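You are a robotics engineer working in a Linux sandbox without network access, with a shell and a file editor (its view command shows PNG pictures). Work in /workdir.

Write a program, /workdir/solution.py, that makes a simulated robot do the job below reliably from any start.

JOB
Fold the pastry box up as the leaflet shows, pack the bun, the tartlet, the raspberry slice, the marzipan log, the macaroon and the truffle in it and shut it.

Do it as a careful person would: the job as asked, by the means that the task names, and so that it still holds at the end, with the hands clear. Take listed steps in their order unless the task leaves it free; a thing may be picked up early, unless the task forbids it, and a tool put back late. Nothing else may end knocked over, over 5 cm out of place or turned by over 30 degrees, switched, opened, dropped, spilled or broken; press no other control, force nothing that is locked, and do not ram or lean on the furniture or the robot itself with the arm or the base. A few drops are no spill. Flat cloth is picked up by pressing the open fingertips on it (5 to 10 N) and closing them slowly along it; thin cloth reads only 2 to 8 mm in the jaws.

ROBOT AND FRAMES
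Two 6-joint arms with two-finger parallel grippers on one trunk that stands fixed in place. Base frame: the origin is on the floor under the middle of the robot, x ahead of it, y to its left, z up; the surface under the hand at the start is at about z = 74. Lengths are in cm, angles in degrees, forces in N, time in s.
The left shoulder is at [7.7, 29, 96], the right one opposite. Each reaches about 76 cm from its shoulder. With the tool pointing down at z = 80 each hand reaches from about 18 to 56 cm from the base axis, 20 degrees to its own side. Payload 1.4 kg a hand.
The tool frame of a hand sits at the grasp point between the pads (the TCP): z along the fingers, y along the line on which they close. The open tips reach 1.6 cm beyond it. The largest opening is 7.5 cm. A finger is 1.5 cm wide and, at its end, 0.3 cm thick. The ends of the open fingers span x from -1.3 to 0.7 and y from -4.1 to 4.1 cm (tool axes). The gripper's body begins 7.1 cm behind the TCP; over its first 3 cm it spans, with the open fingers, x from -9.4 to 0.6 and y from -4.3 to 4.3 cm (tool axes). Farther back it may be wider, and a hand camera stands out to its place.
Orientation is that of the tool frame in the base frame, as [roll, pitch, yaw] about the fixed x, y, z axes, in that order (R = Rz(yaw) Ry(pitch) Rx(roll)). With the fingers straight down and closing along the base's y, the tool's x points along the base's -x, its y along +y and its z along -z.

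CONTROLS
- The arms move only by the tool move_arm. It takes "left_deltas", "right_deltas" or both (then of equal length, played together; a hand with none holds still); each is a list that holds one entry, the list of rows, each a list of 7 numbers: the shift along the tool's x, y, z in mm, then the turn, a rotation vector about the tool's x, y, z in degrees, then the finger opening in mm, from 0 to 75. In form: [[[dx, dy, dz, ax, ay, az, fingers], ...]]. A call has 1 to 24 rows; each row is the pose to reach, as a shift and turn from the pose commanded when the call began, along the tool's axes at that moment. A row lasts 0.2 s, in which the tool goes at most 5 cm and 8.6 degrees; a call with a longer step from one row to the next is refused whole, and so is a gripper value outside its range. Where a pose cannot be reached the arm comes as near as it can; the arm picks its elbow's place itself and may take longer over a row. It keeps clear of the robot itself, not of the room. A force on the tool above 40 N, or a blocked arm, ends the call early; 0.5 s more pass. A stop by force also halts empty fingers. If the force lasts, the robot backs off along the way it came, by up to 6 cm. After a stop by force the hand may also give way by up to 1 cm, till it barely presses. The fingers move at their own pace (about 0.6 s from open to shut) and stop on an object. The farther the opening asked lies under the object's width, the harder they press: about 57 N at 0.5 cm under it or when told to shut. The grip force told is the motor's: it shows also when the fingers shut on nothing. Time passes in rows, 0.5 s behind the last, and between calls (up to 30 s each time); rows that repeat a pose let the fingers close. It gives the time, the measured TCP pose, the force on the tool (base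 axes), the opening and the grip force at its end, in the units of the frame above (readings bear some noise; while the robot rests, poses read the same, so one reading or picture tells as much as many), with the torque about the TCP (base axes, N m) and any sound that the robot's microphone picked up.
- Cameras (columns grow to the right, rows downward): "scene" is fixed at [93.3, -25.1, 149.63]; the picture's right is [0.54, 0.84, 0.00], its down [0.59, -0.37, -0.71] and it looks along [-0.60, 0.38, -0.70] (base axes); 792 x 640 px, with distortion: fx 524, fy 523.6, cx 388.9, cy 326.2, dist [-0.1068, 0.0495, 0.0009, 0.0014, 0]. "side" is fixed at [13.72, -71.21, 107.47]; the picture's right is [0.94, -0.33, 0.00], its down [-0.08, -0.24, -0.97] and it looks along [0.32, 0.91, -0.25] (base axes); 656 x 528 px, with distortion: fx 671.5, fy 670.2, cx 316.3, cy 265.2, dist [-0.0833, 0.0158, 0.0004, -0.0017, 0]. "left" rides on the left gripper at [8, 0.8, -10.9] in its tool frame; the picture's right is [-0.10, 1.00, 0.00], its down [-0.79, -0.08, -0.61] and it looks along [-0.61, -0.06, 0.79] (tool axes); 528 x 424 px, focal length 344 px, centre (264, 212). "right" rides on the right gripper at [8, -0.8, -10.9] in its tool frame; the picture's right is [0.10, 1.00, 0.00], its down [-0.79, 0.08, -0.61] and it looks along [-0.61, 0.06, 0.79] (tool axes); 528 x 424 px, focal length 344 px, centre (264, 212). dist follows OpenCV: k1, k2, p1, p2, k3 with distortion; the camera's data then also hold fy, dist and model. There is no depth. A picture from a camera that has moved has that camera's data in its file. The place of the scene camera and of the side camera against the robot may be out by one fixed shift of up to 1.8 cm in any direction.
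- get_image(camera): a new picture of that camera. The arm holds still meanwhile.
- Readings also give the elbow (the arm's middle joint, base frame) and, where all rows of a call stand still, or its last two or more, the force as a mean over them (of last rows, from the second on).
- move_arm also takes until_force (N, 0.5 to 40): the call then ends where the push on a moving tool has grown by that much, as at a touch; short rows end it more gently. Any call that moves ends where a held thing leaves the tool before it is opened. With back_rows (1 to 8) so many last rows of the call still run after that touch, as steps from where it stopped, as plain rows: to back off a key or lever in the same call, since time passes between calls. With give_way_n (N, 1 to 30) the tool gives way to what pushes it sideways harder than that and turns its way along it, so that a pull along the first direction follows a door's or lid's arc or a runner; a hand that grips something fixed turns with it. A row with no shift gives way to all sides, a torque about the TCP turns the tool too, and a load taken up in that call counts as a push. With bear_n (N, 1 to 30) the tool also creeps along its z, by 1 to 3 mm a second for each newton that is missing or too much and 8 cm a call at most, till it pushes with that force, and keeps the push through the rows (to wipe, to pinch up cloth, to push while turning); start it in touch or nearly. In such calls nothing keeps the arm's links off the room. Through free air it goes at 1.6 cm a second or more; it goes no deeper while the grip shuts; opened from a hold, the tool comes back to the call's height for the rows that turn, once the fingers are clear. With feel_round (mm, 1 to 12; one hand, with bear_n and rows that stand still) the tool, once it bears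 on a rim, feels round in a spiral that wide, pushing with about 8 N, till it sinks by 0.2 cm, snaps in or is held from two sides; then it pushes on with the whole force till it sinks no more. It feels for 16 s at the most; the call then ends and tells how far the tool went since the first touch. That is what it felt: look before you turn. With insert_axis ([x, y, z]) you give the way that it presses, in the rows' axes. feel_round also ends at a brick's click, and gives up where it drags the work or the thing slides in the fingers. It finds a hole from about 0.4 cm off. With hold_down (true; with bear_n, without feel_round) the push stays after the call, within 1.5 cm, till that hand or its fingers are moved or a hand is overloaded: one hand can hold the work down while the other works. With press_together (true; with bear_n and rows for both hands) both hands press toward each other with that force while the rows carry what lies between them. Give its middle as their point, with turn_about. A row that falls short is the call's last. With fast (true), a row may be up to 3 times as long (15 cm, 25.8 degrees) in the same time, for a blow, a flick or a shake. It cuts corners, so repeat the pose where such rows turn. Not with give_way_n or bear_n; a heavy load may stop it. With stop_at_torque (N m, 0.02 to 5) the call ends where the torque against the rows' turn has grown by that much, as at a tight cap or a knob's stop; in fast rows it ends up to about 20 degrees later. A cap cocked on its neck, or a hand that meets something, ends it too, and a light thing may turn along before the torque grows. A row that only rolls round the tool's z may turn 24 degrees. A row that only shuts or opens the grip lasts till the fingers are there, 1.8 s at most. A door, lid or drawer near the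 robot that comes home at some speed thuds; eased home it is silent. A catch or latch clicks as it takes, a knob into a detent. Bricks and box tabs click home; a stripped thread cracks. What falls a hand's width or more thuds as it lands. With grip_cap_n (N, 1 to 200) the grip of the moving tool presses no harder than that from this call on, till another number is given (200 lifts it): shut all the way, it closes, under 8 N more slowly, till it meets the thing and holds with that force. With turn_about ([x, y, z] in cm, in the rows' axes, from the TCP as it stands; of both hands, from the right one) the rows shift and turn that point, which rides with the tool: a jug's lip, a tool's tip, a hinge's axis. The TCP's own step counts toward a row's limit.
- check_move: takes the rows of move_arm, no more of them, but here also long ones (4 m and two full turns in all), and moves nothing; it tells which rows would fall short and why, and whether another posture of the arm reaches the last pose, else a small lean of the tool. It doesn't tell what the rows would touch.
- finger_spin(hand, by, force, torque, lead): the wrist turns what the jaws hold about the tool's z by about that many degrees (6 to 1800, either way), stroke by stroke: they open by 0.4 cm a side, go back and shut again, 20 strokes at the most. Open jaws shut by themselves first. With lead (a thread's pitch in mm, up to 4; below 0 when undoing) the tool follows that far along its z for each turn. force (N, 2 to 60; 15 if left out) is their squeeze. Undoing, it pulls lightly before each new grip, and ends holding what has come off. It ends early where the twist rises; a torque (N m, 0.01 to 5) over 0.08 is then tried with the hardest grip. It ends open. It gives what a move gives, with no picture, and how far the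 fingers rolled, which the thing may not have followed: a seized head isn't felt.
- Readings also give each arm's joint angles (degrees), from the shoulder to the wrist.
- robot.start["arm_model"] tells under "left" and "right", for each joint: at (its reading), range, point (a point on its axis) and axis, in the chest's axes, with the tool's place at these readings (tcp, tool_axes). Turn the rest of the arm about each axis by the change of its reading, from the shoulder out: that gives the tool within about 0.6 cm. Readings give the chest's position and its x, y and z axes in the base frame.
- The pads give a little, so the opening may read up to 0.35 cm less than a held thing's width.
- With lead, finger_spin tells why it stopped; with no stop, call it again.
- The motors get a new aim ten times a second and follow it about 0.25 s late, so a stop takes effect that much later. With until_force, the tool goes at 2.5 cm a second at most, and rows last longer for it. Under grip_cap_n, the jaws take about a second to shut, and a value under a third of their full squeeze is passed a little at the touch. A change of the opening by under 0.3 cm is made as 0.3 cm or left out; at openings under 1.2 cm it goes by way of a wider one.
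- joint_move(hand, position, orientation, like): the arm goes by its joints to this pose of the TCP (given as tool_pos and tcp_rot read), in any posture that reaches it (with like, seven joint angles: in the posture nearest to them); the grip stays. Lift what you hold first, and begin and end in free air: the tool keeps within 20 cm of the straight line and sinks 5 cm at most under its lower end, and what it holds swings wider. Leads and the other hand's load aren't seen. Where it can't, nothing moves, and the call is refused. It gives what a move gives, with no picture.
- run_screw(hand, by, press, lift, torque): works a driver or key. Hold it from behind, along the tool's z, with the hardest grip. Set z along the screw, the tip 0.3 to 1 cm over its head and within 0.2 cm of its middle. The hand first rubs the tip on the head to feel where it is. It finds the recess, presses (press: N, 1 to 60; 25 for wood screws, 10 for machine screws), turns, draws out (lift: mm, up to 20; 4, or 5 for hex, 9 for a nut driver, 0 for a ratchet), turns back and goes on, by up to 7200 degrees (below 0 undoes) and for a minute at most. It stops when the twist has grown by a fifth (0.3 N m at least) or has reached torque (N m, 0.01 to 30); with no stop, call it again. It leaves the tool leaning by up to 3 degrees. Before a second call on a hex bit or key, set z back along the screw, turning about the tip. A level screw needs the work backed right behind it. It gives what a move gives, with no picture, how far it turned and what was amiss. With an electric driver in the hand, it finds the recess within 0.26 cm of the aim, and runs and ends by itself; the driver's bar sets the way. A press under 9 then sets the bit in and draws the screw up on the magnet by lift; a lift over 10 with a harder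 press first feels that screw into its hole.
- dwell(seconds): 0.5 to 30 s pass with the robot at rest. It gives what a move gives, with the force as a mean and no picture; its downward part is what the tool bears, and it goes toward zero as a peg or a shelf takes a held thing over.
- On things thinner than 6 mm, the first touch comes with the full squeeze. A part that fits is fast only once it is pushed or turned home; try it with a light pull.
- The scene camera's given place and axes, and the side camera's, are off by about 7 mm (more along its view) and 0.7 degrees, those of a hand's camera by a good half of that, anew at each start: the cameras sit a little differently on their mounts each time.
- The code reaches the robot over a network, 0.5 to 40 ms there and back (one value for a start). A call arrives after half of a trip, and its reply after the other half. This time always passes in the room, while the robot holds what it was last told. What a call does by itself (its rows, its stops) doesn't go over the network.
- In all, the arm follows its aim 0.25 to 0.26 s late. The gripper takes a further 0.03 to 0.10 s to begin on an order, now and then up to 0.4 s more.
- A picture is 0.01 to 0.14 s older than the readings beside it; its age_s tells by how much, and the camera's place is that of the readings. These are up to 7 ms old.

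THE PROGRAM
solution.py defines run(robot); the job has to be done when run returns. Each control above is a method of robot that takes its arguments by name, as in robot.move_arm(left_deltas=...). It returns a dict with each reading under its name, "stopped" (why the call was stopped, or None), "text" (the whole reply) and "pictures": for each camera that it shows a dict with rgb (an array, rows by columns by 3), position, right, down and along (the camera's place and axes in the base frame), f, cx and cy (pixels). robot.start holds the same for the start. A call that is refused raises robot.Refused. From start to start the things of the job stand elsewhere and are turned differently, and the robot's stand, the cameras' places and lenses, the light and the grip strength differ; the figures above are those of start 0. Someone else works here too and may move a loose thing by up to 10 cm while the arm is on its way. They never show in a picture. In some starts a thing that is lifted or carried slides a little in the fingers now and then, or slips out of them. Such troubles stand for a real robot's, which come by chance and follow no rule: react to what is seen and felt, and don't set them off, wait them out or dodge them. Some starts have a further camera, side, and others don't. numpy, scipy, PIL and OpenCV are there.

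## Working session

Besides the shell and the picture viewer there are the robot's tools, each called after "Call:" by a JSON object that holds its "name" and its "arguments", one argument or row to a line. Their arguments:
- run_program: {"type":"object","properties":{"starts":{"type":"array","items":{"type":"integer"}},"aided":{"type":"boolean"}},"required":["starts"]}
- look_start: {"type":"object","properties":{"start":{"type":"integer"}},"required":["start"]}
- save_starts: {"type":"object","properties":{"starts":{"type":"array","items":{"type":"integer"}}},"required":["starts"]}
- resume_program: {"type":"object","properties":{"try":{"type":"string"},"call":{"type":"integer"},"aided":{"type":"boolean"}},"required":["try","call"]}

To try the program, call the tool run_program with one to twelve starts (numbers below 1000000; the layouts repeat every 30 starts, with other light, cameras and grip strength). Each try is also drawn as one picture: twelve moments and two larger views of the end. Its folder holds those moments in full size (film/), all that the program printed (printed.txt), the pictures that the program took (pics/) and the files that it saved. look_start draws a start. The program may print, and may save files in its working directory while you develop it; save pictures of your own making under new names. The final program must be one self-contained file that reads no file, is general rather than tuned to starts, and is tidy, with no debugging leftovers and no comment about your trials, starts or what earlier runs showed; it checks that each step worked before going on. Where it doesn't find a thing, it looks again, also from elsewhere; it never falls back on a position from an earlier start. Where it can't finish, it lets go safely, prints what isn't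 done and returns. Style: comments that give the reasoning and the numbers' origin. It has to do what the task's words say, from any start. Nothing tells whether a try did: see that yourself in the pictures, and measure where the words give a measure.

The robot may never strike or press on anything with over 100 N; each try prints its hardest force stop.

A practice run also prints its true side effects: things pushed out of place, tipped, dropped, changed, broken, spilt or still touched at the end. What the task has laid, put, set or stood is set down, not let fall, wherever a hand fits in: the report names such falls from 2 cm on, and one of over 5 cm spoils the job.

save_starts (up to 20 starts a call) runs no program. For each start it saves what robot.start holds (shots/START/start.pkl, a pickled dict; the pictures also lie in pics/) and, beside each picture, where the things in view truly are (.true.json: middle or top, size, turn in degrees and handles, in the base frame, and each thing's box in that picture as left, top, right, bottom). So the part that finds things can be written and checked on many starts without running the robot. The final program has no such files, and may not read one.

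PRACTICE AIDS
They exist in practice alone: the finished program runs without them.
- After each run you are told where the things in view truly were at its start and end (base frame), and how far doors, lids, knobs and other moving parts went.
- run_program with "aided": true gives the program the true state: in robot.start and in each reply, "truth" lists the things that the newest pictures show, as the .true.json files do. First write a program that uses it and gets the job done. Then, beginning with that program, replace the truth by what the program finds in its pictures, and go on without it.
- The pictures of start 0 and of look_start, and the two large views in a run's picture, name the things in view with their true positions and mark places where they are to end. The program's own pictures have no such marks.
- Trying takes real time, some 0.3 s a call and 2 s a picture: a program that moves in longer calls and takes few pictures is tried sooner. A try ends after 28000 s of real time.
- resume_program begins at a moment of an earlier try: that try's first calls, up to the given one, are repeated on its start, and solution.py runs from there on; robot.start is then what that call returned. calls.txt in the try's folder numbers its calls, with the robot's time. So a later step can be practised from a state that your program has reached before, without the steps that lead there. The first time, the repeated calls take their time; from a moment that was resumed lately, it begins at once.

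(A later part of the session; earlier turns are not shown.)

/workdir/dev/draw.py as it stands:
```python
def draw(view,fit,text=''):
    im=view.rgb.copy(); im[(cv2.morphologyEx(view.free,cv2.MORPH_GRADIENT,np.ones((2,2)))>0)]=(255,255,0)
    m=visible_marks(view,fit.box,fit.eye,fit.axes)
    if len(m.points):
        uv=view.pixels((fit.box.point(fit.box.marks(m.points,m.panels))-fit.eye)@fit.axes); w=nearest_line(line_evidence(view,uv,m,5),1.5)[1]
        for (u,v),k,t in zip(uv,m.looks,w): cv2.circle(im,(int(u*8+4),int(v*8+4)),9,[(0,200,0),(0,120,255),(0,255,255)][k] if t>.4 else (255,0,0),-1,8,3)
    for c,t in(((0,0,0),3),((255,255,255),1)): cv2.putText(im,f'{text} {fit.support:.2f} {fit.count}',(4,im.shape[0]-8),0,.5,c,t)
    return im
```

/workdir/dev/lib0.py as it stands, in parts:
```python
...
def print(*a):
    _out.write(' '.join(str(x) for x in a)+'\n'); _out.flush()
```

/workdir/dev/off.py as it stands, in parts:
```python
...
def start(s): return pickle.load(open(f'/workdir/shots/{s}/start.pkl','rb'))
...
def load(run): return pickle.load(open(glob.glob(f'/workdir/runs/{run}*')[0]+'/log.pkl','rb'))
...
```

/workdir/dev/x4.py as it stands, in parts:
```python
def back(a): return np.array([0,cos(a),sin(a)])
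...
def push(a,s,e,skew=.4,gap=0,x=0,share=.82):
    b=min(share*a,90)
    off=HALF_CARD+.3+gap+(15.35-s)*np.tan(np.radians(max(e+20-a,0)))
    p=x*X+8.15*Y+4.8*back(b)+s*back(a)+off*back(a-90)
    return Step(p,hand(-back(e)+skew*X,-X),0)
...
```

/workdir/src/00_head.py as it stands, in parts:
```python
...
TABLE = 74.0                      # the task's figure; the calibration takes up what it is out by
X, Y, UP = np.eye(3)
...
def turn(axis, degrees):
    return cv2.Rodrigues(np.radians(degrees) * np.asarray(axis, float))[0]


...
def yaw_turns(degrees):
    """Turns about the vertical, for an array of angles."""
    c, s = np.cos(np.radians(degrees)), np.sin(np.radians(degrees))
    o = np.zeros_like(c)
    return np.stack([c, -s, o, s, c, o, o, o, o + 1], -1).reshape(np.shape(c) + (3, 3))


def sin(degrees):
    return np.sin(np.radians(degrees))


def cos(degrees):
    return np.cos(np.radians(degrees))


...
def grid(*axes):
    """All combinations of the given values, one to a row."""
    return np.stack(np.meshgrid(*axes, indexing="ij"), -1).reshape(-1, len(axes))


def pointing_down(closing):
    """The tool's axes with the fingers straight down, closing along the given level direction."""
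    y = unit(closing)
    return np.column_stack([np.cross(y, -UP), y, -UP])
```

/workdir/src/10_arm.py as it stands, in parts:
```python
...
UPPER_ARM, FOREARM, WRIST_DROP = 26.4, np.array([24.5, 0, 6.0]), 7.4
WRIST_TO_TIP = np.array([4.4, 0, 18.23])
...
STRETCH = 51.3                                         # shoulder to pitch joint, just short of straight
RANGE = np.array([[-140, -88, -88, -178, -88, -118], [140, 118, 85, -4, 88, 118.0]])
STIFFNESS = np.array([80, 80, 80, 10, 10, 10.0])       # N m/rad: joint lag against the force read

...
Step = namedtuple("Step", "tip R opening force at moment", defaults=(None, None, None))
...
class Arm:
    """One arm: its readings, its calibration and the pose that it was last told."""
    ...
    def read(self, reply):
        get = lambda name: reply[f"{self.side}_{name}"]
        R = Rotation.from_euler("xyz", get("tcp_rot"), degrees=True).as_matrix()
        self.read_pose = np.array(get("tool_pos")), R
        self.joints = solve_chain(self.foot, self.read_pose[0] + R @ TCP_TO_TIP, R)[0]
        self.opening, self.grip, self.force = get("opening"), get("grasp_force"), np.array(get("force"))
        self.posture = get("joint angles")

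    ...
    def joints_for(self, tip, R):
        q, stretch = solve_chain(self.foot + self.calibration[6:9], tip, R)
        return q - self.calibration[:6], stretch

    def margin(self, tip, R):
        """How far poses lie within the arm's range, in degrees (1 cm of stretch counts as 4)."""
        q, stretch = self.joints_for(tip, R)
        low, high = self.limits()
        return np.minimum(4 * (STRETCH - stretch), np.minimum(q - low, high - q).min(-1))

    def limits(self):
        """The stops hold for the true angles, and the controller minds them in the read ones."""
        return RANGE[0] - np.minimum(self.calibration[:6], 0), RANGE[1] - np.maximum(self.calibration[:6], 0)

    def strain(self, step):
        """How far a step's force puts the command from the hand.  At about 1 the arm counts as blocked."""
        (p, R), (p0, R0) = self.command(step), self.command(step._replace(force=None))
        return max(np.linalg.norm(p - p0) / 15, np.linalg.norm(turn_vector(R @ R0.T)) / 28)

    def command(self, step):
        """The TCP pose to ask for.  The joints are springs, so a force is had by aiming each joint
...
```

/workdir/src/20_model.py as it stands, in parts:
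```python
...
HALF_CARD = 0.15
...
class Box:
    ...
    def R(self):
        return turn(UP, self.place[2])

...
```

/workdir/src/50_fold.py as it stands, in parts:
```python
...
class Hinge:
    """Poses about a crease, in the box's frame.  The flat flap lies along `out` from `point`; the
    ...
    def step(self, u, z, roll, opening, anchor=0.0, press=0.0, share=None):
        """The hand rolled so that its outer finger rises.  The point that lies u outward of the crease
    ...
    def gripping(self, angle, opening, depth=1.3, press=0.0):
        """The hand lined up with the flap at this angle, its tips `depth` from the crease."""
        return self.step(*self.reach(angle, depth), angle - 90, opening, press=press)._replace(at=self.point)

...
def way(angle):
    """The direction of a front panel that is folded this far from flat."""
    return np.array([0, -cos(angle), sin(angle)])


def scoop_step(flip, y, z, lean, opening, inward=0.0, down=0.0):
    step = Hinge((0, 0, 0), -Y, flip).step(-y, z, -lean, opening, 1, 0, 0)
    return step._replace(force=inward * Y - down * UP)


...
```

View /tmp/a.png

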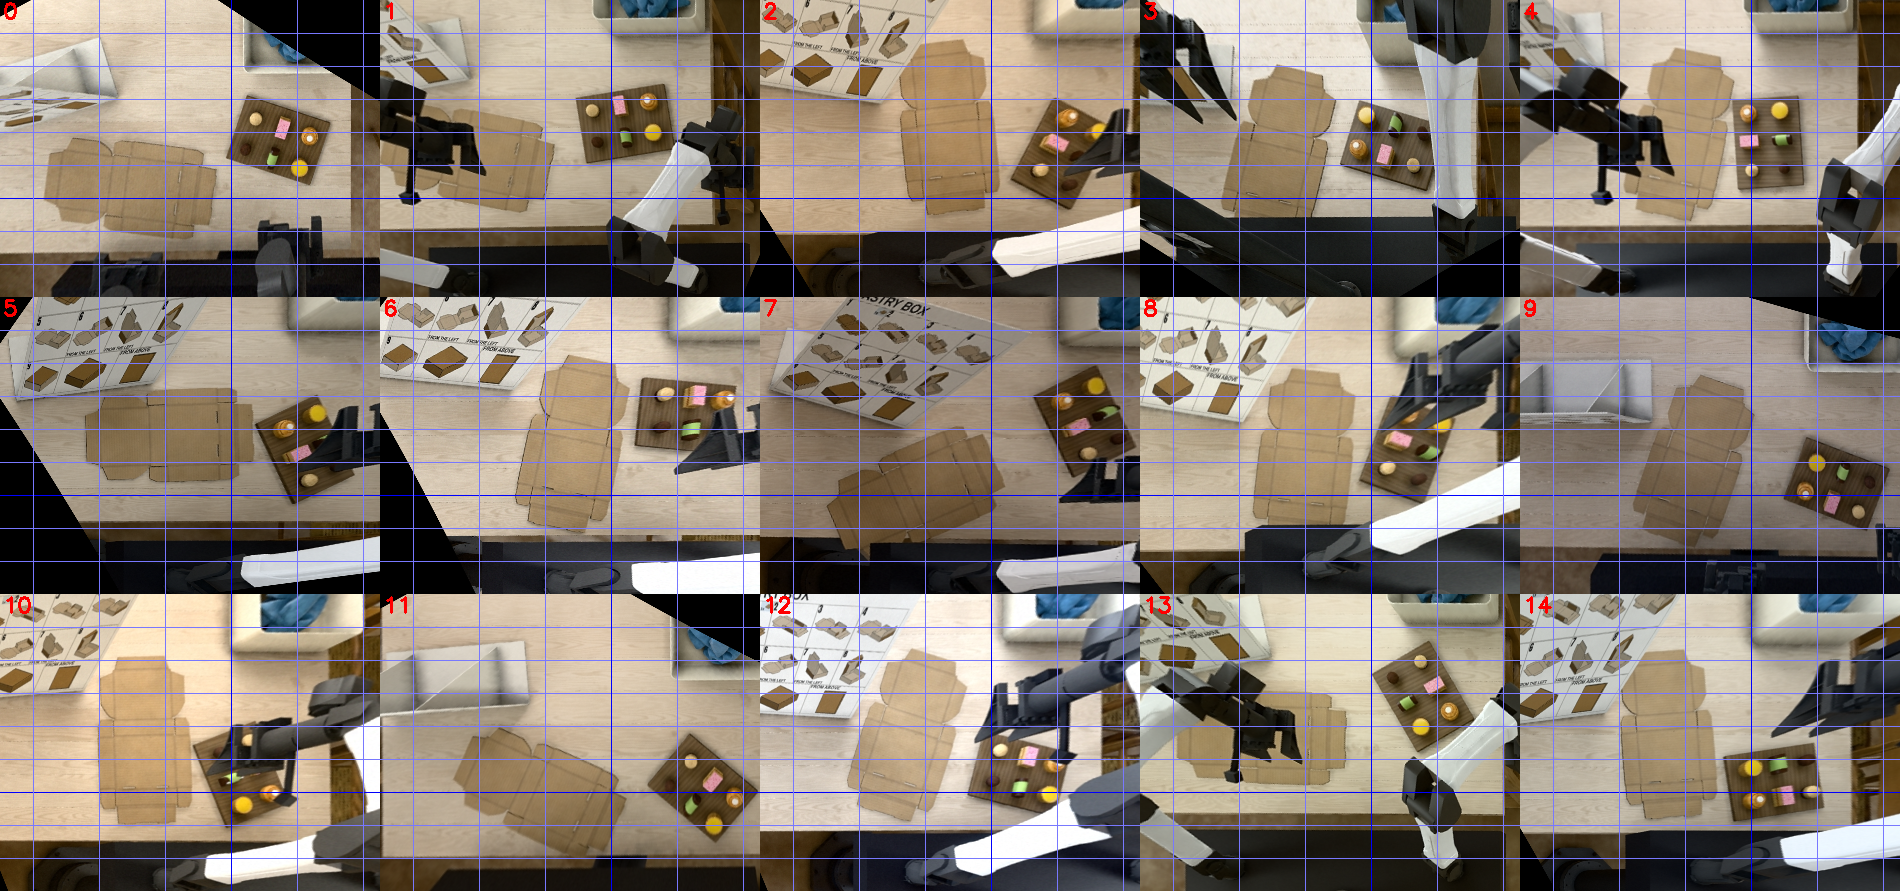

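View /tmp/m.png

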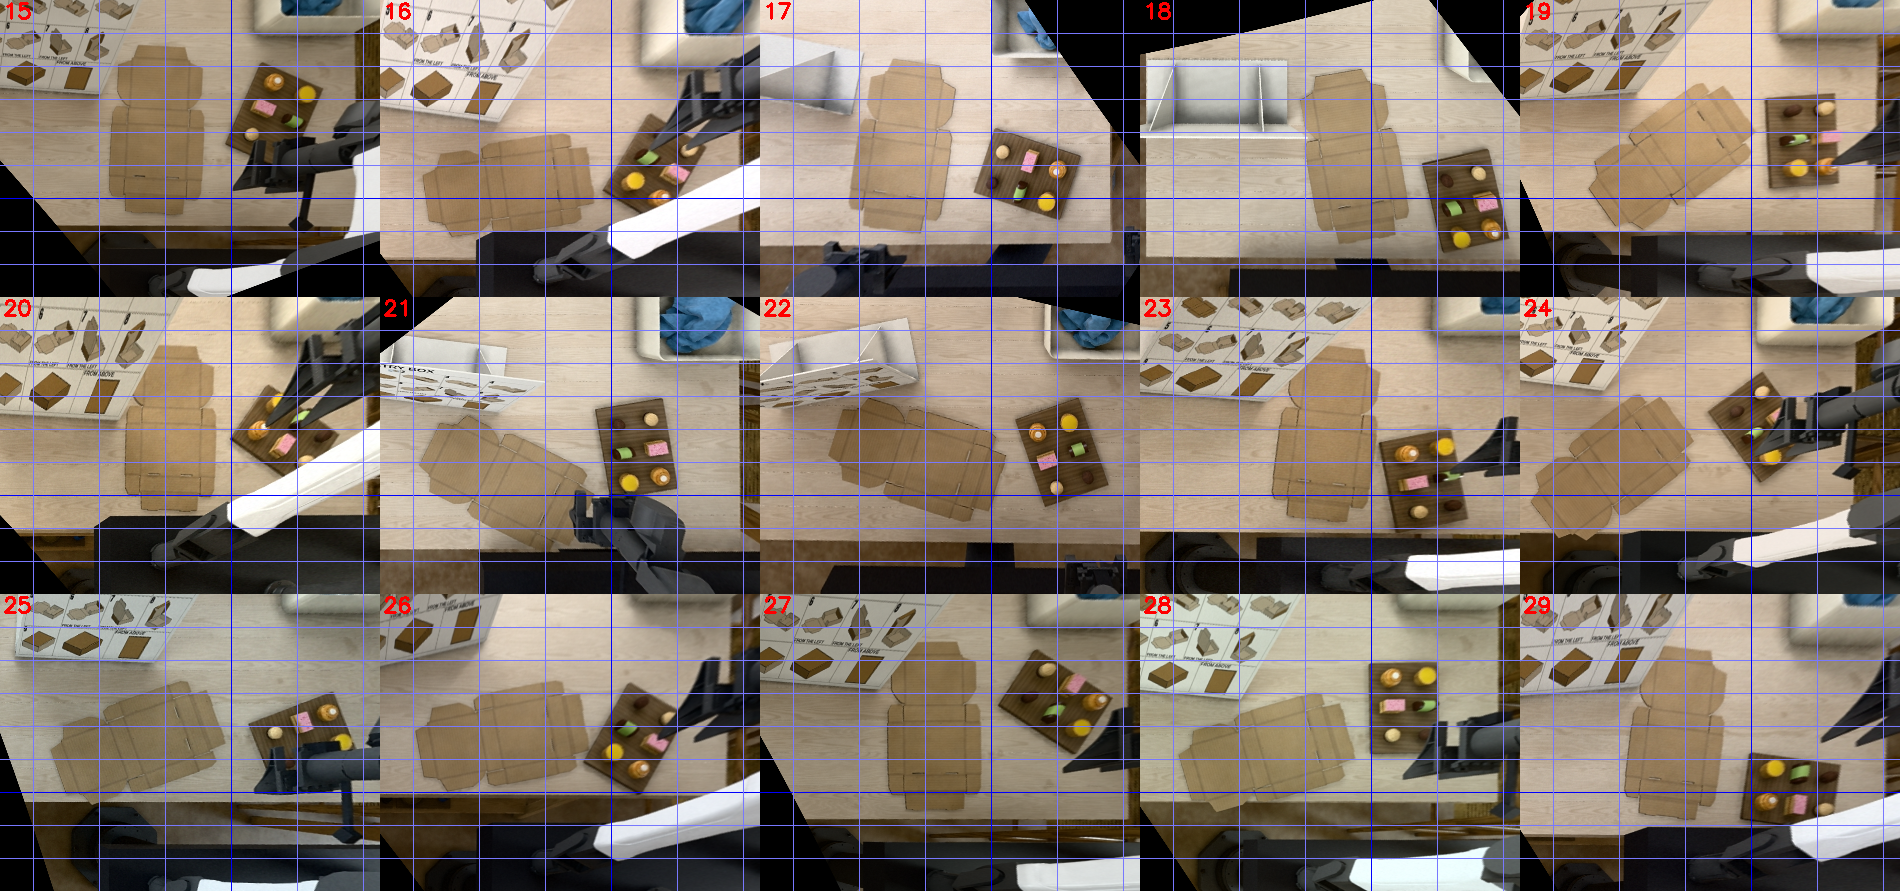

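```bash
cd /workdir; ls runs | head -48 | tr '\n' ' '; echo; sed -n '/^def main/,$p' runs/056_start13/solution.py; echo ------; sed -n '/^RESUME/,$p' runs/058_start13/solution.py | tail -n +2 | sed -n '/^def main/,$p'; echo -----; sed -n '/^RESUME/,$p' runs/051_start13/solution.py | tail -n +2; echo ----; sed -n '/^RESUME/,$p' runs/057_start13/solution.py | sed -n '/^def main/,$p' | head -3; python - <<'E'
import pickle
c=pickle.load(open('/workdir/runs/058_start13/checks.pkl','rb')); print(type(c),len(c)); print(c[0])
E
```

```text
003_start0 004_start18 005_start18 006_start18 007_start18 008_start18 009_start22 010_start22 011_start22 012_start18 013_start10 014_start10 015_start10 016_start10 017_start10 018_start16 019_start13 020_start13 020_start25 020_start26 021_start13 022_start13 023_start13 024_start13 025_start13 026_start13 027_start13 028_start13 029_start13 030_start13 031_start13 032_start13 033_start13 034_start13 035_start13 036_start13 037_start13 038_start13 039_start13 040_start13 041_start13 042_start13 043_start13 044_start13 045_start13 046_start13 047_start13 048_start13 
def main(job):
    L=job.left; R=job.right; r=job.robot; true_look(job); r.verbose=False
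    def grip(b,ang,o,d=2.0): return Hinge(8.15*Y+20.15*back(b),Y,1).gripping(ang,o,d)
    approach(job,L,grip(0,82,4,6)); act(job,L,[grip(0,82,4)]+[grip(0,82,0)]*4)
    act(job,L,[grip(b,min(82+b,138),0) for b in np.linspace(0,65,12)],0.5)
    job.wait(5)
    act(job,L,[grip(b,min(82+b,138),0) for b in np.linspace(65,37,6)]+[grip(37,119,4)]*2+[grip(37,119,4,7)])
    P=lambda a,s,e,**k: push(a,s,e,.5,**k)
    job.travel(L,job.box.step(P(18,13,70)._replace(tip=np.array([0,31,13.]))),height=14)
    act(job,L,[P(18,13,40)._replace(tip=np.array([0,29,4.])),P(18,13,40,gap=.5)],.5)
    act(job,L,[P(a,np.interp(a,(65,90),(13,12)),np.interp(a,(40,115),(40,60))) for a in np.linspace(18,115,14)],0.3)
    job.wait(6)
    act(job,L,[P(a,12,np.interp(a,(40,115),(40,60))) for a in np.linspace(115,45,8)]+[P(45,12,40,gap=1)],0.5); r.verbose=True; r.get_image(camera='scene'); job.wait(1); r.mark('up')
    stop=lambda y,z: Hinge((0,0,0),-Y,-1).step(-y,z,-45,0,0,0)
    act(job,R,[hold(3),hold(8),stop(-11,8),stop(-10,4),stop(-8.6,3.8)],.4); r.get_image(camera='right')
    for a0,a1 in ((55,100),(100,120),(120,135),(135,148),(148,158)):
        act(job,L,[P(a,np.interp(a,(55,100),(12,9)),np.interp(a,(55,160),(42,60))) for a in np.linspace(a0,a1,4)],0.25)
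    r.get_image(camera='right'); r.mark('near')
    for a in (163,168):
        act(job,L,[P(a,9,60)],.2)
    r.get_image(camera='right')
------
def main(job):
    L=job.left; R=job.right; r=job.robot
    act(job,R,[hold(3),hold(10)],.4); job.box=r.box()
    def gp(c,heading,lean,o,up=0):
        d=turn(UP,heading)@X; side=np.cross(UP,d); Rr=turn(side,-lean)@pointing_down(side)
        return Step(c+up*UP+Rr@np.array([.15,0,.45]),Rr,o)
    slots={'bun':(-4.3,3.4),'tartlet':(-4.3,-3.2),'raspberry slice':(0.9,-3.2),'marzipan log':(0.6,3.4),'macaroon':(4.9,3.4),'truffle':(5.2,-3.2)}
    r.get_image(camera='scene')
    for n,sl in slots.items():
        t=r.T[n]; c=np.array(t['centre']); w=t['size'][1]; h=t['size'][2]; rad=np.degrees(np.arctan2(c[1]+30,c[0]-6))
        hd=rad
        if t['size'][0]!=w:
            hd=rad+(t['yaw']-rad+90)%180-90
            if R.margin(*gp(c,hd,26,7,5)[:2])<2: hd=rad+(t['yaw']-rad)%180-90; w=t['size'][0]
        lean=next(l for l in (22,26,30,34,38) if R.margin(*gp(c,hd,l,7,5)[:2])>3)
        say('==',n,round(hd-rad),lean,w)
        job.travel(R,gp(c,hd,lean,7.5,5),height=9,grip_cap_n=200); job.settle(R,gp(c,hd,lean,7.5,5)); r.get_image(camera='right')
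        o=min(w+2.2,7.5)
        job.move(R,[gp(c,hd,lean,o,1),gp(c,hd,lean,o)],.3); say('  err',R.pose()[0]-gp(c,hd,lean,o).tip)
        job.move(R,[gp(c,hd,lean,0)],grip_cap_n=3.5)
        job.move(R,[gp(c,hd,lean,0,4.5)],.4,carrying=True); r.get_image(camera='right'); say('  held',np.array(r.T[n]['centre'])-c,r.T[n]['tilt'])
        g=job.box.point([*sl,HALF_CARD+h/2]); h2=job.box.place[2]+90; l2=next(l for l in range(max(lean-10,22),40,2) if R.margin(*gp(g,h2,l,0,6)[:2])>3)
        job.travel(R,gp(g,h2,l2,0,6.2),height=7,carrying=True); job.settle(R,gp(g,h2,l2,0,6.2)); r.get_image(camera='right')
        job.move(R,[gp(g,h2,l2,0,1),gp(g,h2,l2,0,-.1)],.25,carrying=True); say('  err',R.pose()[0]-gp(g,h2,l2,o).tip,np.array(r.T[n]['centre'])-g,r.T[n]['tilt'])
        o=R.opening+.7
        job.move(R,[gp(g,h2,l2,o,-.1)]*4); job.move(R,[gp(g,h2,l2,o,7)],.3); r.get_image(camera='right'); say('  put',np.array(r.T[n]['centre'])-g,r.T[n]['tilt'])
    r.mark('packed'); r.verbose=False
    rng=np.random.default_rng(0); rows=[]
    job.travel(L,Step(np.array([30,32,100.]),DOWN,7.5),height=26); job.travel(R,Step(np.array([30,-30,92.]),DOWN,7.5),height=16)
    job.travel(L,Step(np.array([24,48,90.]),DOWN,7.5),height=26)
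    while len(rows)<260:
        tip=np.array([rng.uniform(15,32),rng.uniform(5,55),rng.uniform(66,82)]); a=rng.uniform(0,360)
        Rr=turn(np.array([cos(a),sin(a),0]),rng.uniform(0,35))@turn(UP,rng.uniform(-150,150))@DOWN
        if L.margin(tip,Rr)<3: continue
        d=L.deltas([(*L.command(Step(np.array([34,tip[1],90.]),Rr,7.5)),7.5),(*L.command(Step(tip,Rr,7.5)),7.5)])
        try: txt=r.r.check_move(left_deltas=[d])['text']
        except Exception as e: txt='EXC '+str(e)
        rows.append((L.joints_for(tip,Rr)[0],txt))
    pickle.dump(rows,open('checks.pkl','wb'))
-----
def back(a): return np.array([0,cos(a),sin(a)])
def hand(d,hint):
    z=unit(d); x=unit(hint-z*(z@hint)); return np.column_stack([x,np.cross(z,x),z])
hold=lambda z,press=0: Hinge((0,0,0),-Y,-1).step(2.5,z,-22,0,0,press)
def push(b,l,elev,s=10,gap=0):
    p=8.15*Y+4.8*back(b)+s*back(b+l)+(HALF_CARD+.2+gap)*back(b+l-90)
    return Step(p,hand(-back(elev)+.55*X,-X),0)
def ear2(sx, sy, flip, angle, z, opening, at):
    corner, along = np.array([9.15 * sx, 7.82 * sy, 0]), turn(UP, angle * sx * sy) @ (sy * Y)
    return Step(corner + along * at + z * UP, pointing_down(flip * np.cross(UP, along)), opening)
def main(job):
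    L=job.left; R=job.right; r=job.robot; true_look(job); r.verbose=False
    approach(job,R,hold(2)); act(job,R,[hold(.2),hold(HALF_CARD-sink(15),15)],0.3)
    for sx,n in((1,'right back ear'),(-1,'left back ear')):
        a0=job.box.angles[n]
        sc=[worst(job,L,[ear2(sx,1,f,a,2.5,0,3.4) for a in np.linspace(a0,152,12)]) for f in(1,-1)]; say(n,sc); f=1 if sc[0]>3 else -1
        p=lambda a,z,o: ear2(sx,1,f,a,z,o,3.4 if f>0 else 4.8)
        approach(job,L,p(a0,7,3)); act(job,L,[p(a0,2.6,3)]+[p(a0,2.6,0)]*4+[p(x,2.6,0) for x in np.linspace(a0,153,10)])
        job.wait(8)
        act(job,L,[p(x,2.6,0) for x in np.linspace(153,92,7)]+[p(92,2.6,2.5)]*3+[p(92,9,2.5)]); true_look(job)
    r.mark('ears2'); r.verbose=True
    def grip(b,ang,o,d=2.0): return Hinge(8.15*Y+20.15*back(b),Y,1).gripping(ang,o,d)
    approach(job,L,grip(0,82,4,6)); act(job,L,[grip(0,82,4)]+[grip(0,82,0)]*4)
    for b0,b1 in ((0,25),(25,50),(50,65)): act(job,L,[grip(b,min(82+b,138),0) for b in np.linspace(b0,b1,5)],0.5)
    job.wait(5)
    act(job,L,[grip(b,min(82+b,138),0) for b in np.linspace(65,37,6)]+[grip(37,119,4)]*2+[grip(37,119,4,7)]); r.get_image(camera='left'); job.wait(.5); r.mark('lifted')
    say('m',[worst(job,L,[s]) for s in(push(37,0,25,gap=3),push(92,0,35),push(92,90,65))])
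    far=push(37,0,25)._replace(tip=np.array([0,30,19.]))
    job.travel(L,job.box.step(far),height=20)
    act(job,L,[far._replace(tip=np.array([0,29,10.])),push(37,0,25,gap=2)])
    for b0,b1 in ((37,65),(65,92)): act(job,L,[push(b,0,25+(b-37)*.2) for b in np.linspace(b0,b1,5)],0.3)
    job.wait(4); r.get_image(camera='scene'); r.mark('up')
----
def main(job):
    L=job.left; R=job.right; r=job.robot
    P=lambda a,s,e,**k: push(a,s,e,.5,**k)
<class 'list'> 260
(array([-38.18053372,  56.68803663, -15.13585479, -16.08599453,
        -4.65941253,  51.06902475]), 'left hand would fall short: row 1, 2 (row 1: joint 4 at its end (1 is at the shoulder); short by 6.8 cm and 5.0 degrees; another posture of the arm reaches the last pose)')
```

```bash
cd /workdir; for r in 040 043 044 045; do echo "## $r"; sed -n '/^RESUME/,$p' runs/${r}_start13/solution.py | tail -n +2; done; grep -v NOTE runs/040_start13/out.txt | awk 'NR%2==0' | head -40
```

```text
## 040
def hk(job): return job.box.angles['wall top']+job.box.angles['inner wall']
def main(job):
    L=job.left; r=job.robot; true_look(job)
    h=Hinge((-2,-12.96,0),(0,-1,0),-1)
    for k in range(4):
        a=hk(job)
        if a>38: break
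        try: pinch_up(job,L,h,5.37,a,top=46,inside=1.3,slack=-.3 if a<15 else .4,squeeze=7)
        except Trouble: rise(job,L)
        true_look(job,pic=False); r.mark(f'hook {k}')
    overfold(job,L,h,5.37,hk(job),118,least=2.2); true_look(job)
    r.mark('hook')
## 043
def main(job):
    L=job.left; R=job.right; r=job.robot
    hold_base(job); raise_front(job,-1); r.get_image(camera='right'); job.box.angles=r.box().angles; r.mark('raised')
    scoop(job,-1); r.get_image(camera='right'); r.mark('scooped')
    r.get_image(camera='scene')
## 044
def main(job):
    L=job.left; R=job.right; r=job.robot
    scoop(job,-1); r.get_image(camera='right'); r.mark('scooped')
    r.get_image(camera='scene')
## 045
def tuck2(top, inner, z, rho, inward, down):
    _, y, height = 0.68 * way(90 + top) + rho * way(90 + top + inner) + HALF_CARD * way(top + inner) + [0, 0.15, 4.81 - z]
    return -8.3, z, np.degrees(np.arctan2(height, y)), np.hypot(height, y), inward, down
def main(job):
    L=job.left; R=job.right; r=job.robot; true_look(job,pic=False)
    approach(job, L, hold_step(2)); act(job, L, [hold_step(0.2), hold_step(HALF_CARD - sink(20), 20)], 0.3)
    pose=lambda *a: scoop_step(-1,*a)
    def on(front,push,rad=2.0):
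        _,y,z=-8.15*Y+rad*way(front)+HALF_CARD*way(front-90)
        return y,z,np.interp(front,(50,90),(46,58)),7.5,push*sin(front),-push*cos(front)*0.5
    y,z=on(52,0)[:2]
    approach(job,R,pose(y-4,z+3,46,7.5)); act(job,R,[pose(y-1.5,z,46,7.5)]); r.mark('ready')
    act(job,R,[pose(*on(52,4))],0.2)
    for a in (65,78,90): act(job,R,[pose(*on(a,11))],0.15)
    path=[on(90,11),tuck2(50,0,2,3.3,11,0),tuck2(70,0,2,3.3,11,2),tuck2(90,0,2,3.3,11,5),tuck2(90,20,2,3.3,10,9),tuck2(90,40,1.9,3.3,8,11),tuck2(90,60,1.7,3.3,5,11),tuck2(90,80,1.5,3.3,2,9)]
    for a,b in zip(path,path[1:]):
        act(job,R,[pose(*p) for p in np.linspace(a,b,6)[1:]],0.3)
    r.get_image(camera='right')
    squeeze = lambda z, down: pose(-8.3, z, 0, 1.0, 0, down)._replace(opening=0)
    act(job, R, [squeeze(1.5, 7)] * 6); r.get_image(camera='right')
    act(job, R, [pose(-9, 1.9, 0, 2.4)] * 3)
    act(job, R, [pose(-9.5, 1.9, 0, 6)] * 3 + [pose(-9.5, 8, 0, 6)], 0.4); r.get_image(camera='right'); r.mark('scooped')
164 l -2.1,-15.6,-0.68 z0,2 o7.50 g0 f1,-0,23
166 l -2.1,-14.8,-0.72 z-0,3 o6.60 g13 f-1,-3,22
168 l -2.1,-14.6,0.03 z0,-11 o6.48 g5 f-0,-6,22
170 l -2.1,-14.4,0.67 z0,-22 o6.32 g3 f1,-3,20
172 l -2.1,-14.1,1.26 z0,-34 o6.08 g4 f-0,0,18
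174 l -2.1,-14.3,2.30 z-0,-46 o5.64 g0 f-1,-0,3
== MARK hook 0 175
177 l -2.1,-15.3,-0.69 z0,1 o7.47 g0 f-3,1,22
179 l -2.1,-14.7,-0.73 z-0,3 o6.60 g14 f-0,-5,23
181 l -2.0,-14.8,0.04 z0,-11 o5.80 g6 f1,-5,21
183 l -2.0,-15.1,1.14 z-0,-24 o5.70 g0 f5,-1,-0 T=15 I=1
== MARK hook 1 184
186 l -2.3,-15.1,0.70 z-0,2 o7.50 g0 f-5,2,1
188 l -2.1,-15.0,-0.68 z-0,2 o6.76 g3 f-3,2,23
190 l -2.0,-14.7,0.06 z0,-11 o5.92 g6 f1,-2,20 T=27 I=7
192 l -2.0,-15.0,0.57 z-0,-22 o5.24 g6 f1,-0,17 T=34 I=11
194 l -2.2,-15.0,0.91 z0,-33 o4.87 g4 f2,2,19 T=41 I=12 @41.9,29.5,1.0 t0
196 l -2.1,-14.6,1.23 z-0,-44 o4.80 g1 f0,0,18 T=53 rFE=74
198 l -2.2,-15.2,1.73 z-0,-1 o7.47 g0 f-7,4,1 F=-0 T=23 I=0 @41.8,29.8,1.0 t0
199 l -2.1,-15.0,1.01 z-0,1 o7.47 g0 f1,1,2
201 l -2.3,-15.0,-0.68 z-0,2 o7.47 g0 f-2,1,23
203 l -2.2,-14.5,-0.71 z-1,3 o6.23 g10 f1,-4,22
205 l -2.2,-14.8,0.10 z-0,-11 o5.46 g6 f1,-0,18
207 l -2.2,-14.7,0.49 z-0,-22 o5.05 g0 f1,1,18
209 l -2.2,-14.4,0.91 z-0,-33 o4.99 g0 f-0,1,19
211 l -2.2,-14.1,1.29 z-0,-44 o4.96 g0 f-1,1,19
213 l -1.9,-15.2,1.75 z-0,-1 o7.50 g0 f-4,2,-0 @41.7,30.3,0.0 t0
214 l -2.3,-16.9,4.85 z-0,24 o4.31 g0 f-5,5,1
216 l -2.2,-14.4,0.71 z-0,24 o4.31 g0 f4,-3,-0
218 l -2.3,-12.3,1.15 z0,-27 o0.19 g58 f1,-3,4 F=0 T=106 I=10 @42.0,30.4,-1.0 t0
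220 l -2.3,-13.4,7.47 z-0,-0 o4.00 g0 f7,-3,-1 F=1 T=62 I=1 @41.9,30.1,0.0 t0
```

```bash
cd /workdir; python - <<'E'
s=open('src/10_arm.py').read()
old=s[s.index("    def margin(self, tip, R):"):s.index("    def limits(self):")]
new='''    def margin(self, tip, R):
        """How far poses lie within the arm's range, in degrees (1 cm of stretch or of room counts as 4)."""
        q, stretch = self.joints_for(tip, R)
        low, high = self.limits()
        return np.minimum(4 * np.minimum(STRETCH - stretch, self.room(tip, R, q)), np.minimum(q - low, high - q).min(-1))

    def room(self, tip, R, q):
        """The room that the controller has left between the hand and the platform under the shoulders.
        The balls are those that match the answers of check_move."""
        wrist, pitch = tip - R @ WRIST_TO_TIP, q[..., 1:4].sum(-1)
        joint = wrist + WRIST_DROP * np.stack([sin(pitch) * cos(q[..., 0]), sin(pitch) * sin(q[..., 0]), cos(pitch)], -1)
        balls = [(wrist, 7), (joint, 7), (tip + R @ self.camera_place, 5)] + [(tip + R @ [-4.4, y, -10], 6) for y in (4, -4)]
        return np.min([np.minimum(np.hypot(np.maximum(p[..., 0] - PLATFORM[0], 0), np.maximum(p[..., 2] - PLATFORM[1], 0)),
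                                  np.linalg.norm((p - self.foot)[..., :2], axis=-1) - 5) - radius for p, radius in balls], 0)

'''
s=s.replace(old,new)
s=s.replace("STIFFNESS = np","PLATFORM = 15, 93                                      # its front edge (x) and its top (z)\nSTIFFNESS = np")
open('src/10_arm.py','w').write(s)
E
cat > dev/feas.py <<'E'
exec(open('/workdir/dev/off.py').read())
st=start(13); L,R=Arm('left',st),Arm('right',st)
def margins(arm,steps,places):
    Rz=yaw_turns(places[:,2]); o=np.c_[places[:,:2],np.full(len(places),TABLE+HALF_CARD)]
    return np.min([arm.margin(o+Rz@s.tip,Rz@s.R) for s in steps],0)
def skewed(s,k): return s._replace(R=s.R@turn(Y,k))
def show(title,fn,yaws,xs=np.arange(48,27,-2.),ys=np.arange(36,7,-2.)):
    print(title,' (rows x 48..28, cols y 36..8)')
    M={w:fn(grid(xs,ys,[w])).reshape(len(xs),len(ys)) for w in yaws}
    print('   '+''.join(f'{w:<17}' for w in yaws))
    for i,x in enumerate(xs): print(f'{x:.0f} '+'  '.join(''.join('.' if v<0 else str(min(int(v/2),9)) for v in M[w][i]) for w in yaws))
def tuck2(top, inner, rho, inward, down, za=2.2):
    _, y, zb = 0.68 * way(90 + top) + rho * way(90 + top + inner) + HALF_CARD * way(top + inner) + [0, 0.15, 4.81]
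    z=min(za,zb)
    return -8.3, z, np.degrees(np.arctan2(zb-z, y)), np.hypot(zb-z, y), inward, down
def scoop_keys(f):
    h=lambda F,a,d: Hinge(-8.15*Y+4.81*way(F),-Y,f).gripping(a,0,d)
    return [h(0,62,7),h(0,62,2.6),h(28,90,2.6),h(58,90,2.6),scoop_step(f,-16,3,40,7.5),scoop_step(f,-8.3,2.2,58,7.5),scoop_step(f,-8.3,1.2,0,2.4),scoop_step(f,-9.5,7,10,6)]
if __name__=='__main__':
    yaws=(15,0,-15,-30,-45,-60,-75)
    for ks in ((0,),(0,-15,15),(0,-15,15,-30,30)):
        show(f'scoop right skew {ks}',lambda P: np.max([margins(R,[skewed(s,k) for s in scoop_keys(f)],P) for f in(1,-1) for k in ks],0),yaws)
    show('scoop left',lambda P: np.max([margins(L,[skewed(s,k) for s in scoop_keys(f)],P) for f in(1,-1) for k in (0,)],0),(0,-30,-45,-60,-75,-90,-105))
E
python dev/feas.py
```

```text
scoop right skew (0,)  (rows x 48..28, cols y 36..8)
   15               0                -15              -30              -45              -60              -75              
48 ...............  ...............  ...............  ...........0343  ............146  ...........0357  ..............0
46 ...............  ...............  ..............2  ...........2556  ...........1468  ..........03444  ...............
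44 ...............  ..............1  ............025  ..........25669  ..........14444  .........000000  ...............
42 ..............0  .............14  .........0.0368  .........134777  .........000000  ...............  ...............
40 .............03  ............247  ........1103699  .........133333  ...............  ...............  ...............
38 ............036  ...........2579  .......03236888  ...............  ...............  ...............  ...............
36 ...........0369  ..........25899  .......11344444  ...............  ...............  ...............  ...............
34 ..........03699  .........147999  ........0000000  ...............  ...............  ...............  ...............
32 ..........36999  ........0477777  ...............  ...............  ...............  ...............  ...............
30 .........258888  ........3333333  ...............  ...............  ...............  ...............  ...............
28 ........1444444  ...............  ...............  ...............  ...............  ...............  ...............
scoop right skew (0, -15, 15)  (rows x 48..28, cols y 36..8)
   15               0                -15              -30              -45              -60              -75              
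48 .............02  ............035  .........0..147  ...........2577  ............147  ..........03579  ............122
46 ............136  ...........0368  .........101479  ..........04579  ...........1468  .........136666  ...............
44 ...........1469  ..........03699  ........1214799  ..........25779  ..........14688  ........1222222  ...............
42 ..........14699  .........036999  ........3347999  .........135777  .........144444  ...............  ...............
40 .........036999  .........258999  .......11367799  .........156688  ........0000000  ...............  ...............
38 ........0369999  ........1589999  .......03336888  ........1344444  ...............  ...............  ...............
36 ........2589999  .......04799999  .......11344589  .......00000000  ...............  ...............  ...............
34 .......14899999  .....0.26667999  .......01035777  ...............  ...............  ...............  ...............
32 .......36666999  ......122477778  .......22333333  ...............  ...............  ...............  ...............
30 ......122258888  ........3334799  ...............  ...............  ...............  ...............  ...............
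28 ........1444457  .........147777  ...............  ...............  ...............  ...............  ...............
scoop right skew (0, -15, 15, -30, 30)  (rows x 48..28, cols y 36..8)
   15               0                -15              -30              -45              -60              -75              
48 .........147999  .........147999  ........0325899  ...........2589  ............147  .........024689  .........034443
46 ........1479999  ........0479999  ........2458999  ..........04779  ...........1468  ........1357999  ........0211111
44 .......03799999  ........3699999  .......02379999  ..........35779  ..........14698  .......14555555  ..............0
42 .......36999999  .......25899999  ........3588999  .........135777  .........147799  ......111111111  ...............
40 ......158999999  ......047999999  .......14467799  .........156688  ........1455555  ...............  ...............
38 .....0379999999  ....00259999999  .......03336888  ........1344468  .......11111111  ...............  ...............
36 .....2599999999  .....0455799999  .......11344589  .......01455666  ...............  ...............  ...............
34 ....04666899999  .....1126667999  .......01035777  .......13333322  ...............  ...............  ...............
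32 ....12236666999  ......122477778  .......22333567  ...............  ...............  ...............  ...............
30 ......122258888  ........3334799  .........025666  ...............  ...............  ...............  ...............
28 ........1444457  .........147777  .......10222222  ...............  ...............  ...............  ...............
scoop left  (rows x 48..28, cols y 36..8)
   0                -30              -45              -60              -75              -90              -105             
48 ...............  99999999740....  999999999999951  899999999999999  001123345566666  ..........00112  3321100....0001
46 1..............  99999999851....  999999999999973  456666666666666  ......012222222  ...............  0..............
44 30.............  99999999852....  666666666666665  122222222222222  ...............  ...............  ...............
42 42.............  88888888862....  222222222222222  ...............  ...............  ...............  ...............
40 641............  444444444430...  ...............  ...............  ...............  ...............  ...............
38 7530...........  000000000000...  ...............  ...............  ...............  ...............  ...............
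36 8642...........  ...............  ...............  ...............  ...............  ...............  ...............
34 97531..........  ...............  ...............  ...............  ...............  ...............  ...............
32 776420.........  ...............  ...............  ...............  ...............  ...............  ...............
30 333320.........  ...............  ...............  ...............  ...............  ...............  ...............
28 ...............  ...............  ...............  ...............  ...............  ...............  ...............
```

```bash
cd /workdir; cat > dev/feas2.py <<'E'
exec(open('/workdir/dev/feas.py').read().split("if __name__")[0])
exec(open('/workdir/dev/x4.py').read())
yaws=(45,30,15,0,-15,-30)
best=lambda arm,variants: (lambda P: np.max([margins(arm,v,P) for v in variants],0))
show('scoop',best(R,[[skewed(s,k) for s in scoop_keys(f)] for f in(1,-1) for k in (0,-10,-20)]),yaws)
def flapkeys(p,u,f,ln,top,roll=32):
    h=Hinge(p,u,f); return [h.step(-2,6,0,7.5,-1),h.step(-2,0,0,7.5,-1),h.step(-.7,0,roll,4.5,-1),h.gripping(75,0),h.gripping(top,0)]
fl=lambda *a,**k: best(L,[flapkeys(a[0],a[1],f,*a[2:],**k) for f in(1,-1)])
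show('near side',fl((-9.15,0,0),-X,4.8,141),yaws)
show('far side',fl((9.15,0,0),X,4.8,141),yaws)
show('hook',fl((-2,-12.96,0),-Y,5.4,118,roll=46),yaws)
def ear2(sx, sy, flip, angle, z, at):
    corner, along = np.array([9.15 * sx, 7.82 * sy, 0]), turn(UP, angle * sx * sy) @ (sy * Y)
    return Step(corner + along * at + z * UP, pointing_down(flip * np.cross(UP, along)), 0)
ears=[best(L,[[ear2(sx,sy,f,a,z,3.4 if f>0 else 4.8) for a in np.linspace(0,153,8) for z in (2.6,7)] for f in(1,-1)]) for sx in(1,-1) for sy in(1,-1)]
show('ears',lambda P:np.min([e(P) for e in ears],0),yaws)
show('near wing',fl((-8.67,22,0),-X,4,125),yaws)
show('far wing',fl((8.67,22,0),X,4,125),yaws)
show('flap',fl((0,28.3,0),Y,4,141),yaws)
def grip(b,ang,o,d=2.0,f=1): return Hinge(8.15*Y+20.15*back(b),Y,f).gripping(ang,o,d)
show('lid',best(L,[[grip(b,min(82+b,138),0) for b in(0,30,65)]+[push(18,13,40,k),push(115,12,60,k),push(160,9,60,k),push(192,9,60,k)] for k in (.3,.5,.7)]),yaws)
stop=lambda y,z,f: Hinge((0,0,0),-Y,f).step(-y,z,-45,0,0,0)
show('right hold+stop',best(R,[[skewed(s,k) for s in (Hinge((0,0,0),-Y,f).step(2.5,0,-22,0),Hinge((0,0,0),-Y,f).step(2.5,8,-22,0),stop(-6.4,6.9,f),stop(-10,4,f))] for f in(1,-1) for k in(0,-10,-20)]),yaws)
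E
python dev/feas2.py | grep -v '^[34][26] \|^46 \|^30 '
```

```text
scoop  (rows x 48..28, cols y 36..8)
   45               30               15               0                -15              -30              
48 ...............  ...............  ............247  ...........1369  ...........1479  ...........0369
44 ...............  ...........2467  ..........25899  .........036999  .........036999  ..........25689
40 ...............  .........258999  ........1479999  ........2589999  ........1567999  .........245333
38 ...........0123  ........1489999  .......03799999  .......14799999  .......03456888  ........1355531
34 ........2357999  .......36999999  ......148999999  ......144777999  .......13200000  ...............
28 ......369999999  .....1334666999  ......001444444  ...............  ...............  ...............
near side  (rows x 48..28, cols y 36..8)
   45               30               15               0                -15              -30              
48 ...............  ...............  ...............  ...............  ...............  ...............
44 .........00000.  ...............  ...............  ...............  ...............  ...............
40 .01223455667788  .0...00000000..  ....00.........  ...............  .00............  00...0.........
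38 123455677777777  101122233333332  0000000000.....  00000000000....  0000000........  222110110......
34 ...............  ...............  ...............  ...............  ...............  ...............
28 ...............  ...............  ...............  ...............  ...............  ...............
far side  (rows x 48..28, cols y 36..8)
   45               30               15               0                -15              -30              
48 ...............  ...............  ...............  ...............  ...............  ...............
44 1...00111000...  .12321.........  .....001100....  ...............  00.............  .12321.........
40 567788999887765  77555555544321.  45667764310....  55555555544321.  67766543210....  55555775420....
38 899999999999999  778889999877643  77777777654320.  888888887775421  77777776654320.  998887766542...
34 999999999999999  778899999999999  333445566788986  111011123344553  554433333334445  999887776677653
28 012333333333333  ......011234455  ..............0  ...............  ...............  0..............
hook  (rows x 48..28, cols y 36..8)
   45               30               15               0                -15              -30              
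48 ...............  ...............  4310...........  99987531.......  999999997520...  456789999999630
44 ....00.........  4321...........  99976420.......  99999997530....  9999999999852..  899999999999985
40 554322341......  99987542012....  99999997530....  9999999999631..  999999999999851  666666666666666
38 9987654552.....  999999753133...  999999998631...  99999999999630.  888888888888874  222222222222222
34 9999999877630..  99999999976552.  999999999997412  777777777777752  000000000000000  ...............
28 777777766777763  222222222222222  ...............  ...............  ...............  ...............
ears  (rows x 48..28, cols y 36..8)
   45               30               15               0                -15              -30              
48 ...............  ...............  ...............  ...0...........  ...............  ...............
44 ...............  0..............  654320.........  56787654310....  .02345665420...  ......023210...
40 ...............  ...............  444210.........  46787643210....  .01244444444420  ...............
38 ...............  ...............  000000.........  4577754320.....  .00000000000000  ...............
34 ...............  ...............  ...............  ...............  ...............  ...............
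28 ...............  ...............  ...............  ...............  ...............  ...............
near wing  (rows x 48..28, cols y 36..8)
   45               30               15               0                -15              -30              
48 ...............  345666666666666  ..0122344556676  ...........000.  ...............  ...............
44 ...............  ...............  .13466777777777  ......134444444  ..........00...  ...............
40 ...............  ...............  ...............  ..1234556777777  .......01122343  ...............
38 ...............  ...............  ...............  023333333333333  ...012233444465  ...............
34 ...............  ...............  ...............  ...............  234567788888888  ..1234444444443
28 ...............  ...............  ...............  ...............  ...............  777777777777777
far wing  (rows x 48..28, cols y 36..8)
   45               30               15               0                -15              -30              
48 678999999999999  ...135789999999  ..........01234  ...............  ...............  ...............
44 777777777777777  246789999999999  ....13455678899  ...............  ...............  ...............
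40 ...............  788777777777889  145678999999999  ...023445566665  ...............  ...............
38 ...............  544433333334456  235679999999999  ...023568888888  .......02222210  ...............
34 ...............  ...............  333444333222333  ..2467899999999  .....0123456887  ...........0221
28 ...............  ...............  ...............  655544433221100  246899999999999  012456778888877
flap  (rows x 48..28, cols y 36..8)
   45               30               15               0                -15              -30              
48 ...............  999999999998764  ..1369999999997  ........0245788  ...............  ...............
44 ...............  111111111111111  036999999999999  .....0357999999  .............01  ...............
40 ...............  ...............  577777777777777  ...147999999999  ........0245678  ...............
38 ...............  ...............  333333333333333  ..2479999999999  ......024679999  ...............
34 ...............  ...............  ...............  147999999999999  ...025799999999  ........0234556
28 ...............  ...............  ...............  ...............  236999999999999  .34346899999999
lid  (rows x 48..28, cols y 36..8)
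   45               30               15               0                -15              -30              
48 ...............  ...............  .1.............  ...............  ...............  ...............
44 ...............  ...............  35421..........  ....14531......  ...........10..  ...............
40 ...............  ...............  ..00000........  ..158975320....  .......3467531.  ...............
38 ...............  ...............  ...............  ..158886421....  ......04898641.  ...........0111
34 ...............  ...............  ...............  ..0022355420...  ......223555420  ..........25666
28 ...............  ...............  ...............  ...............  ...............  ............111
right hold+stop  (rows x 48..28, cols y 36..8)
   45               30               15               0                -15              -30              
48 ...............  .............01  ...........2469  .........136899  .........258999  .........258999
44 ...............  ..........03579  ........0358999  .......03699999  .......14899999  .......04799999
40 .............02  ........1469999  .......25899999  ......258999999  ......268999999  ......146987666
38 ..........02345  .......03699999  ......258999999  .....1479999999  .....1467799999  .....0367777754
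34 .......03689999  ......258999999  .....3688999999  ....14477799999  ....03655432222  ....01100000000
28 .....1478889999  ....22245558999  .....0034444444  ...0100000.....  ....111111111..  ...............
```

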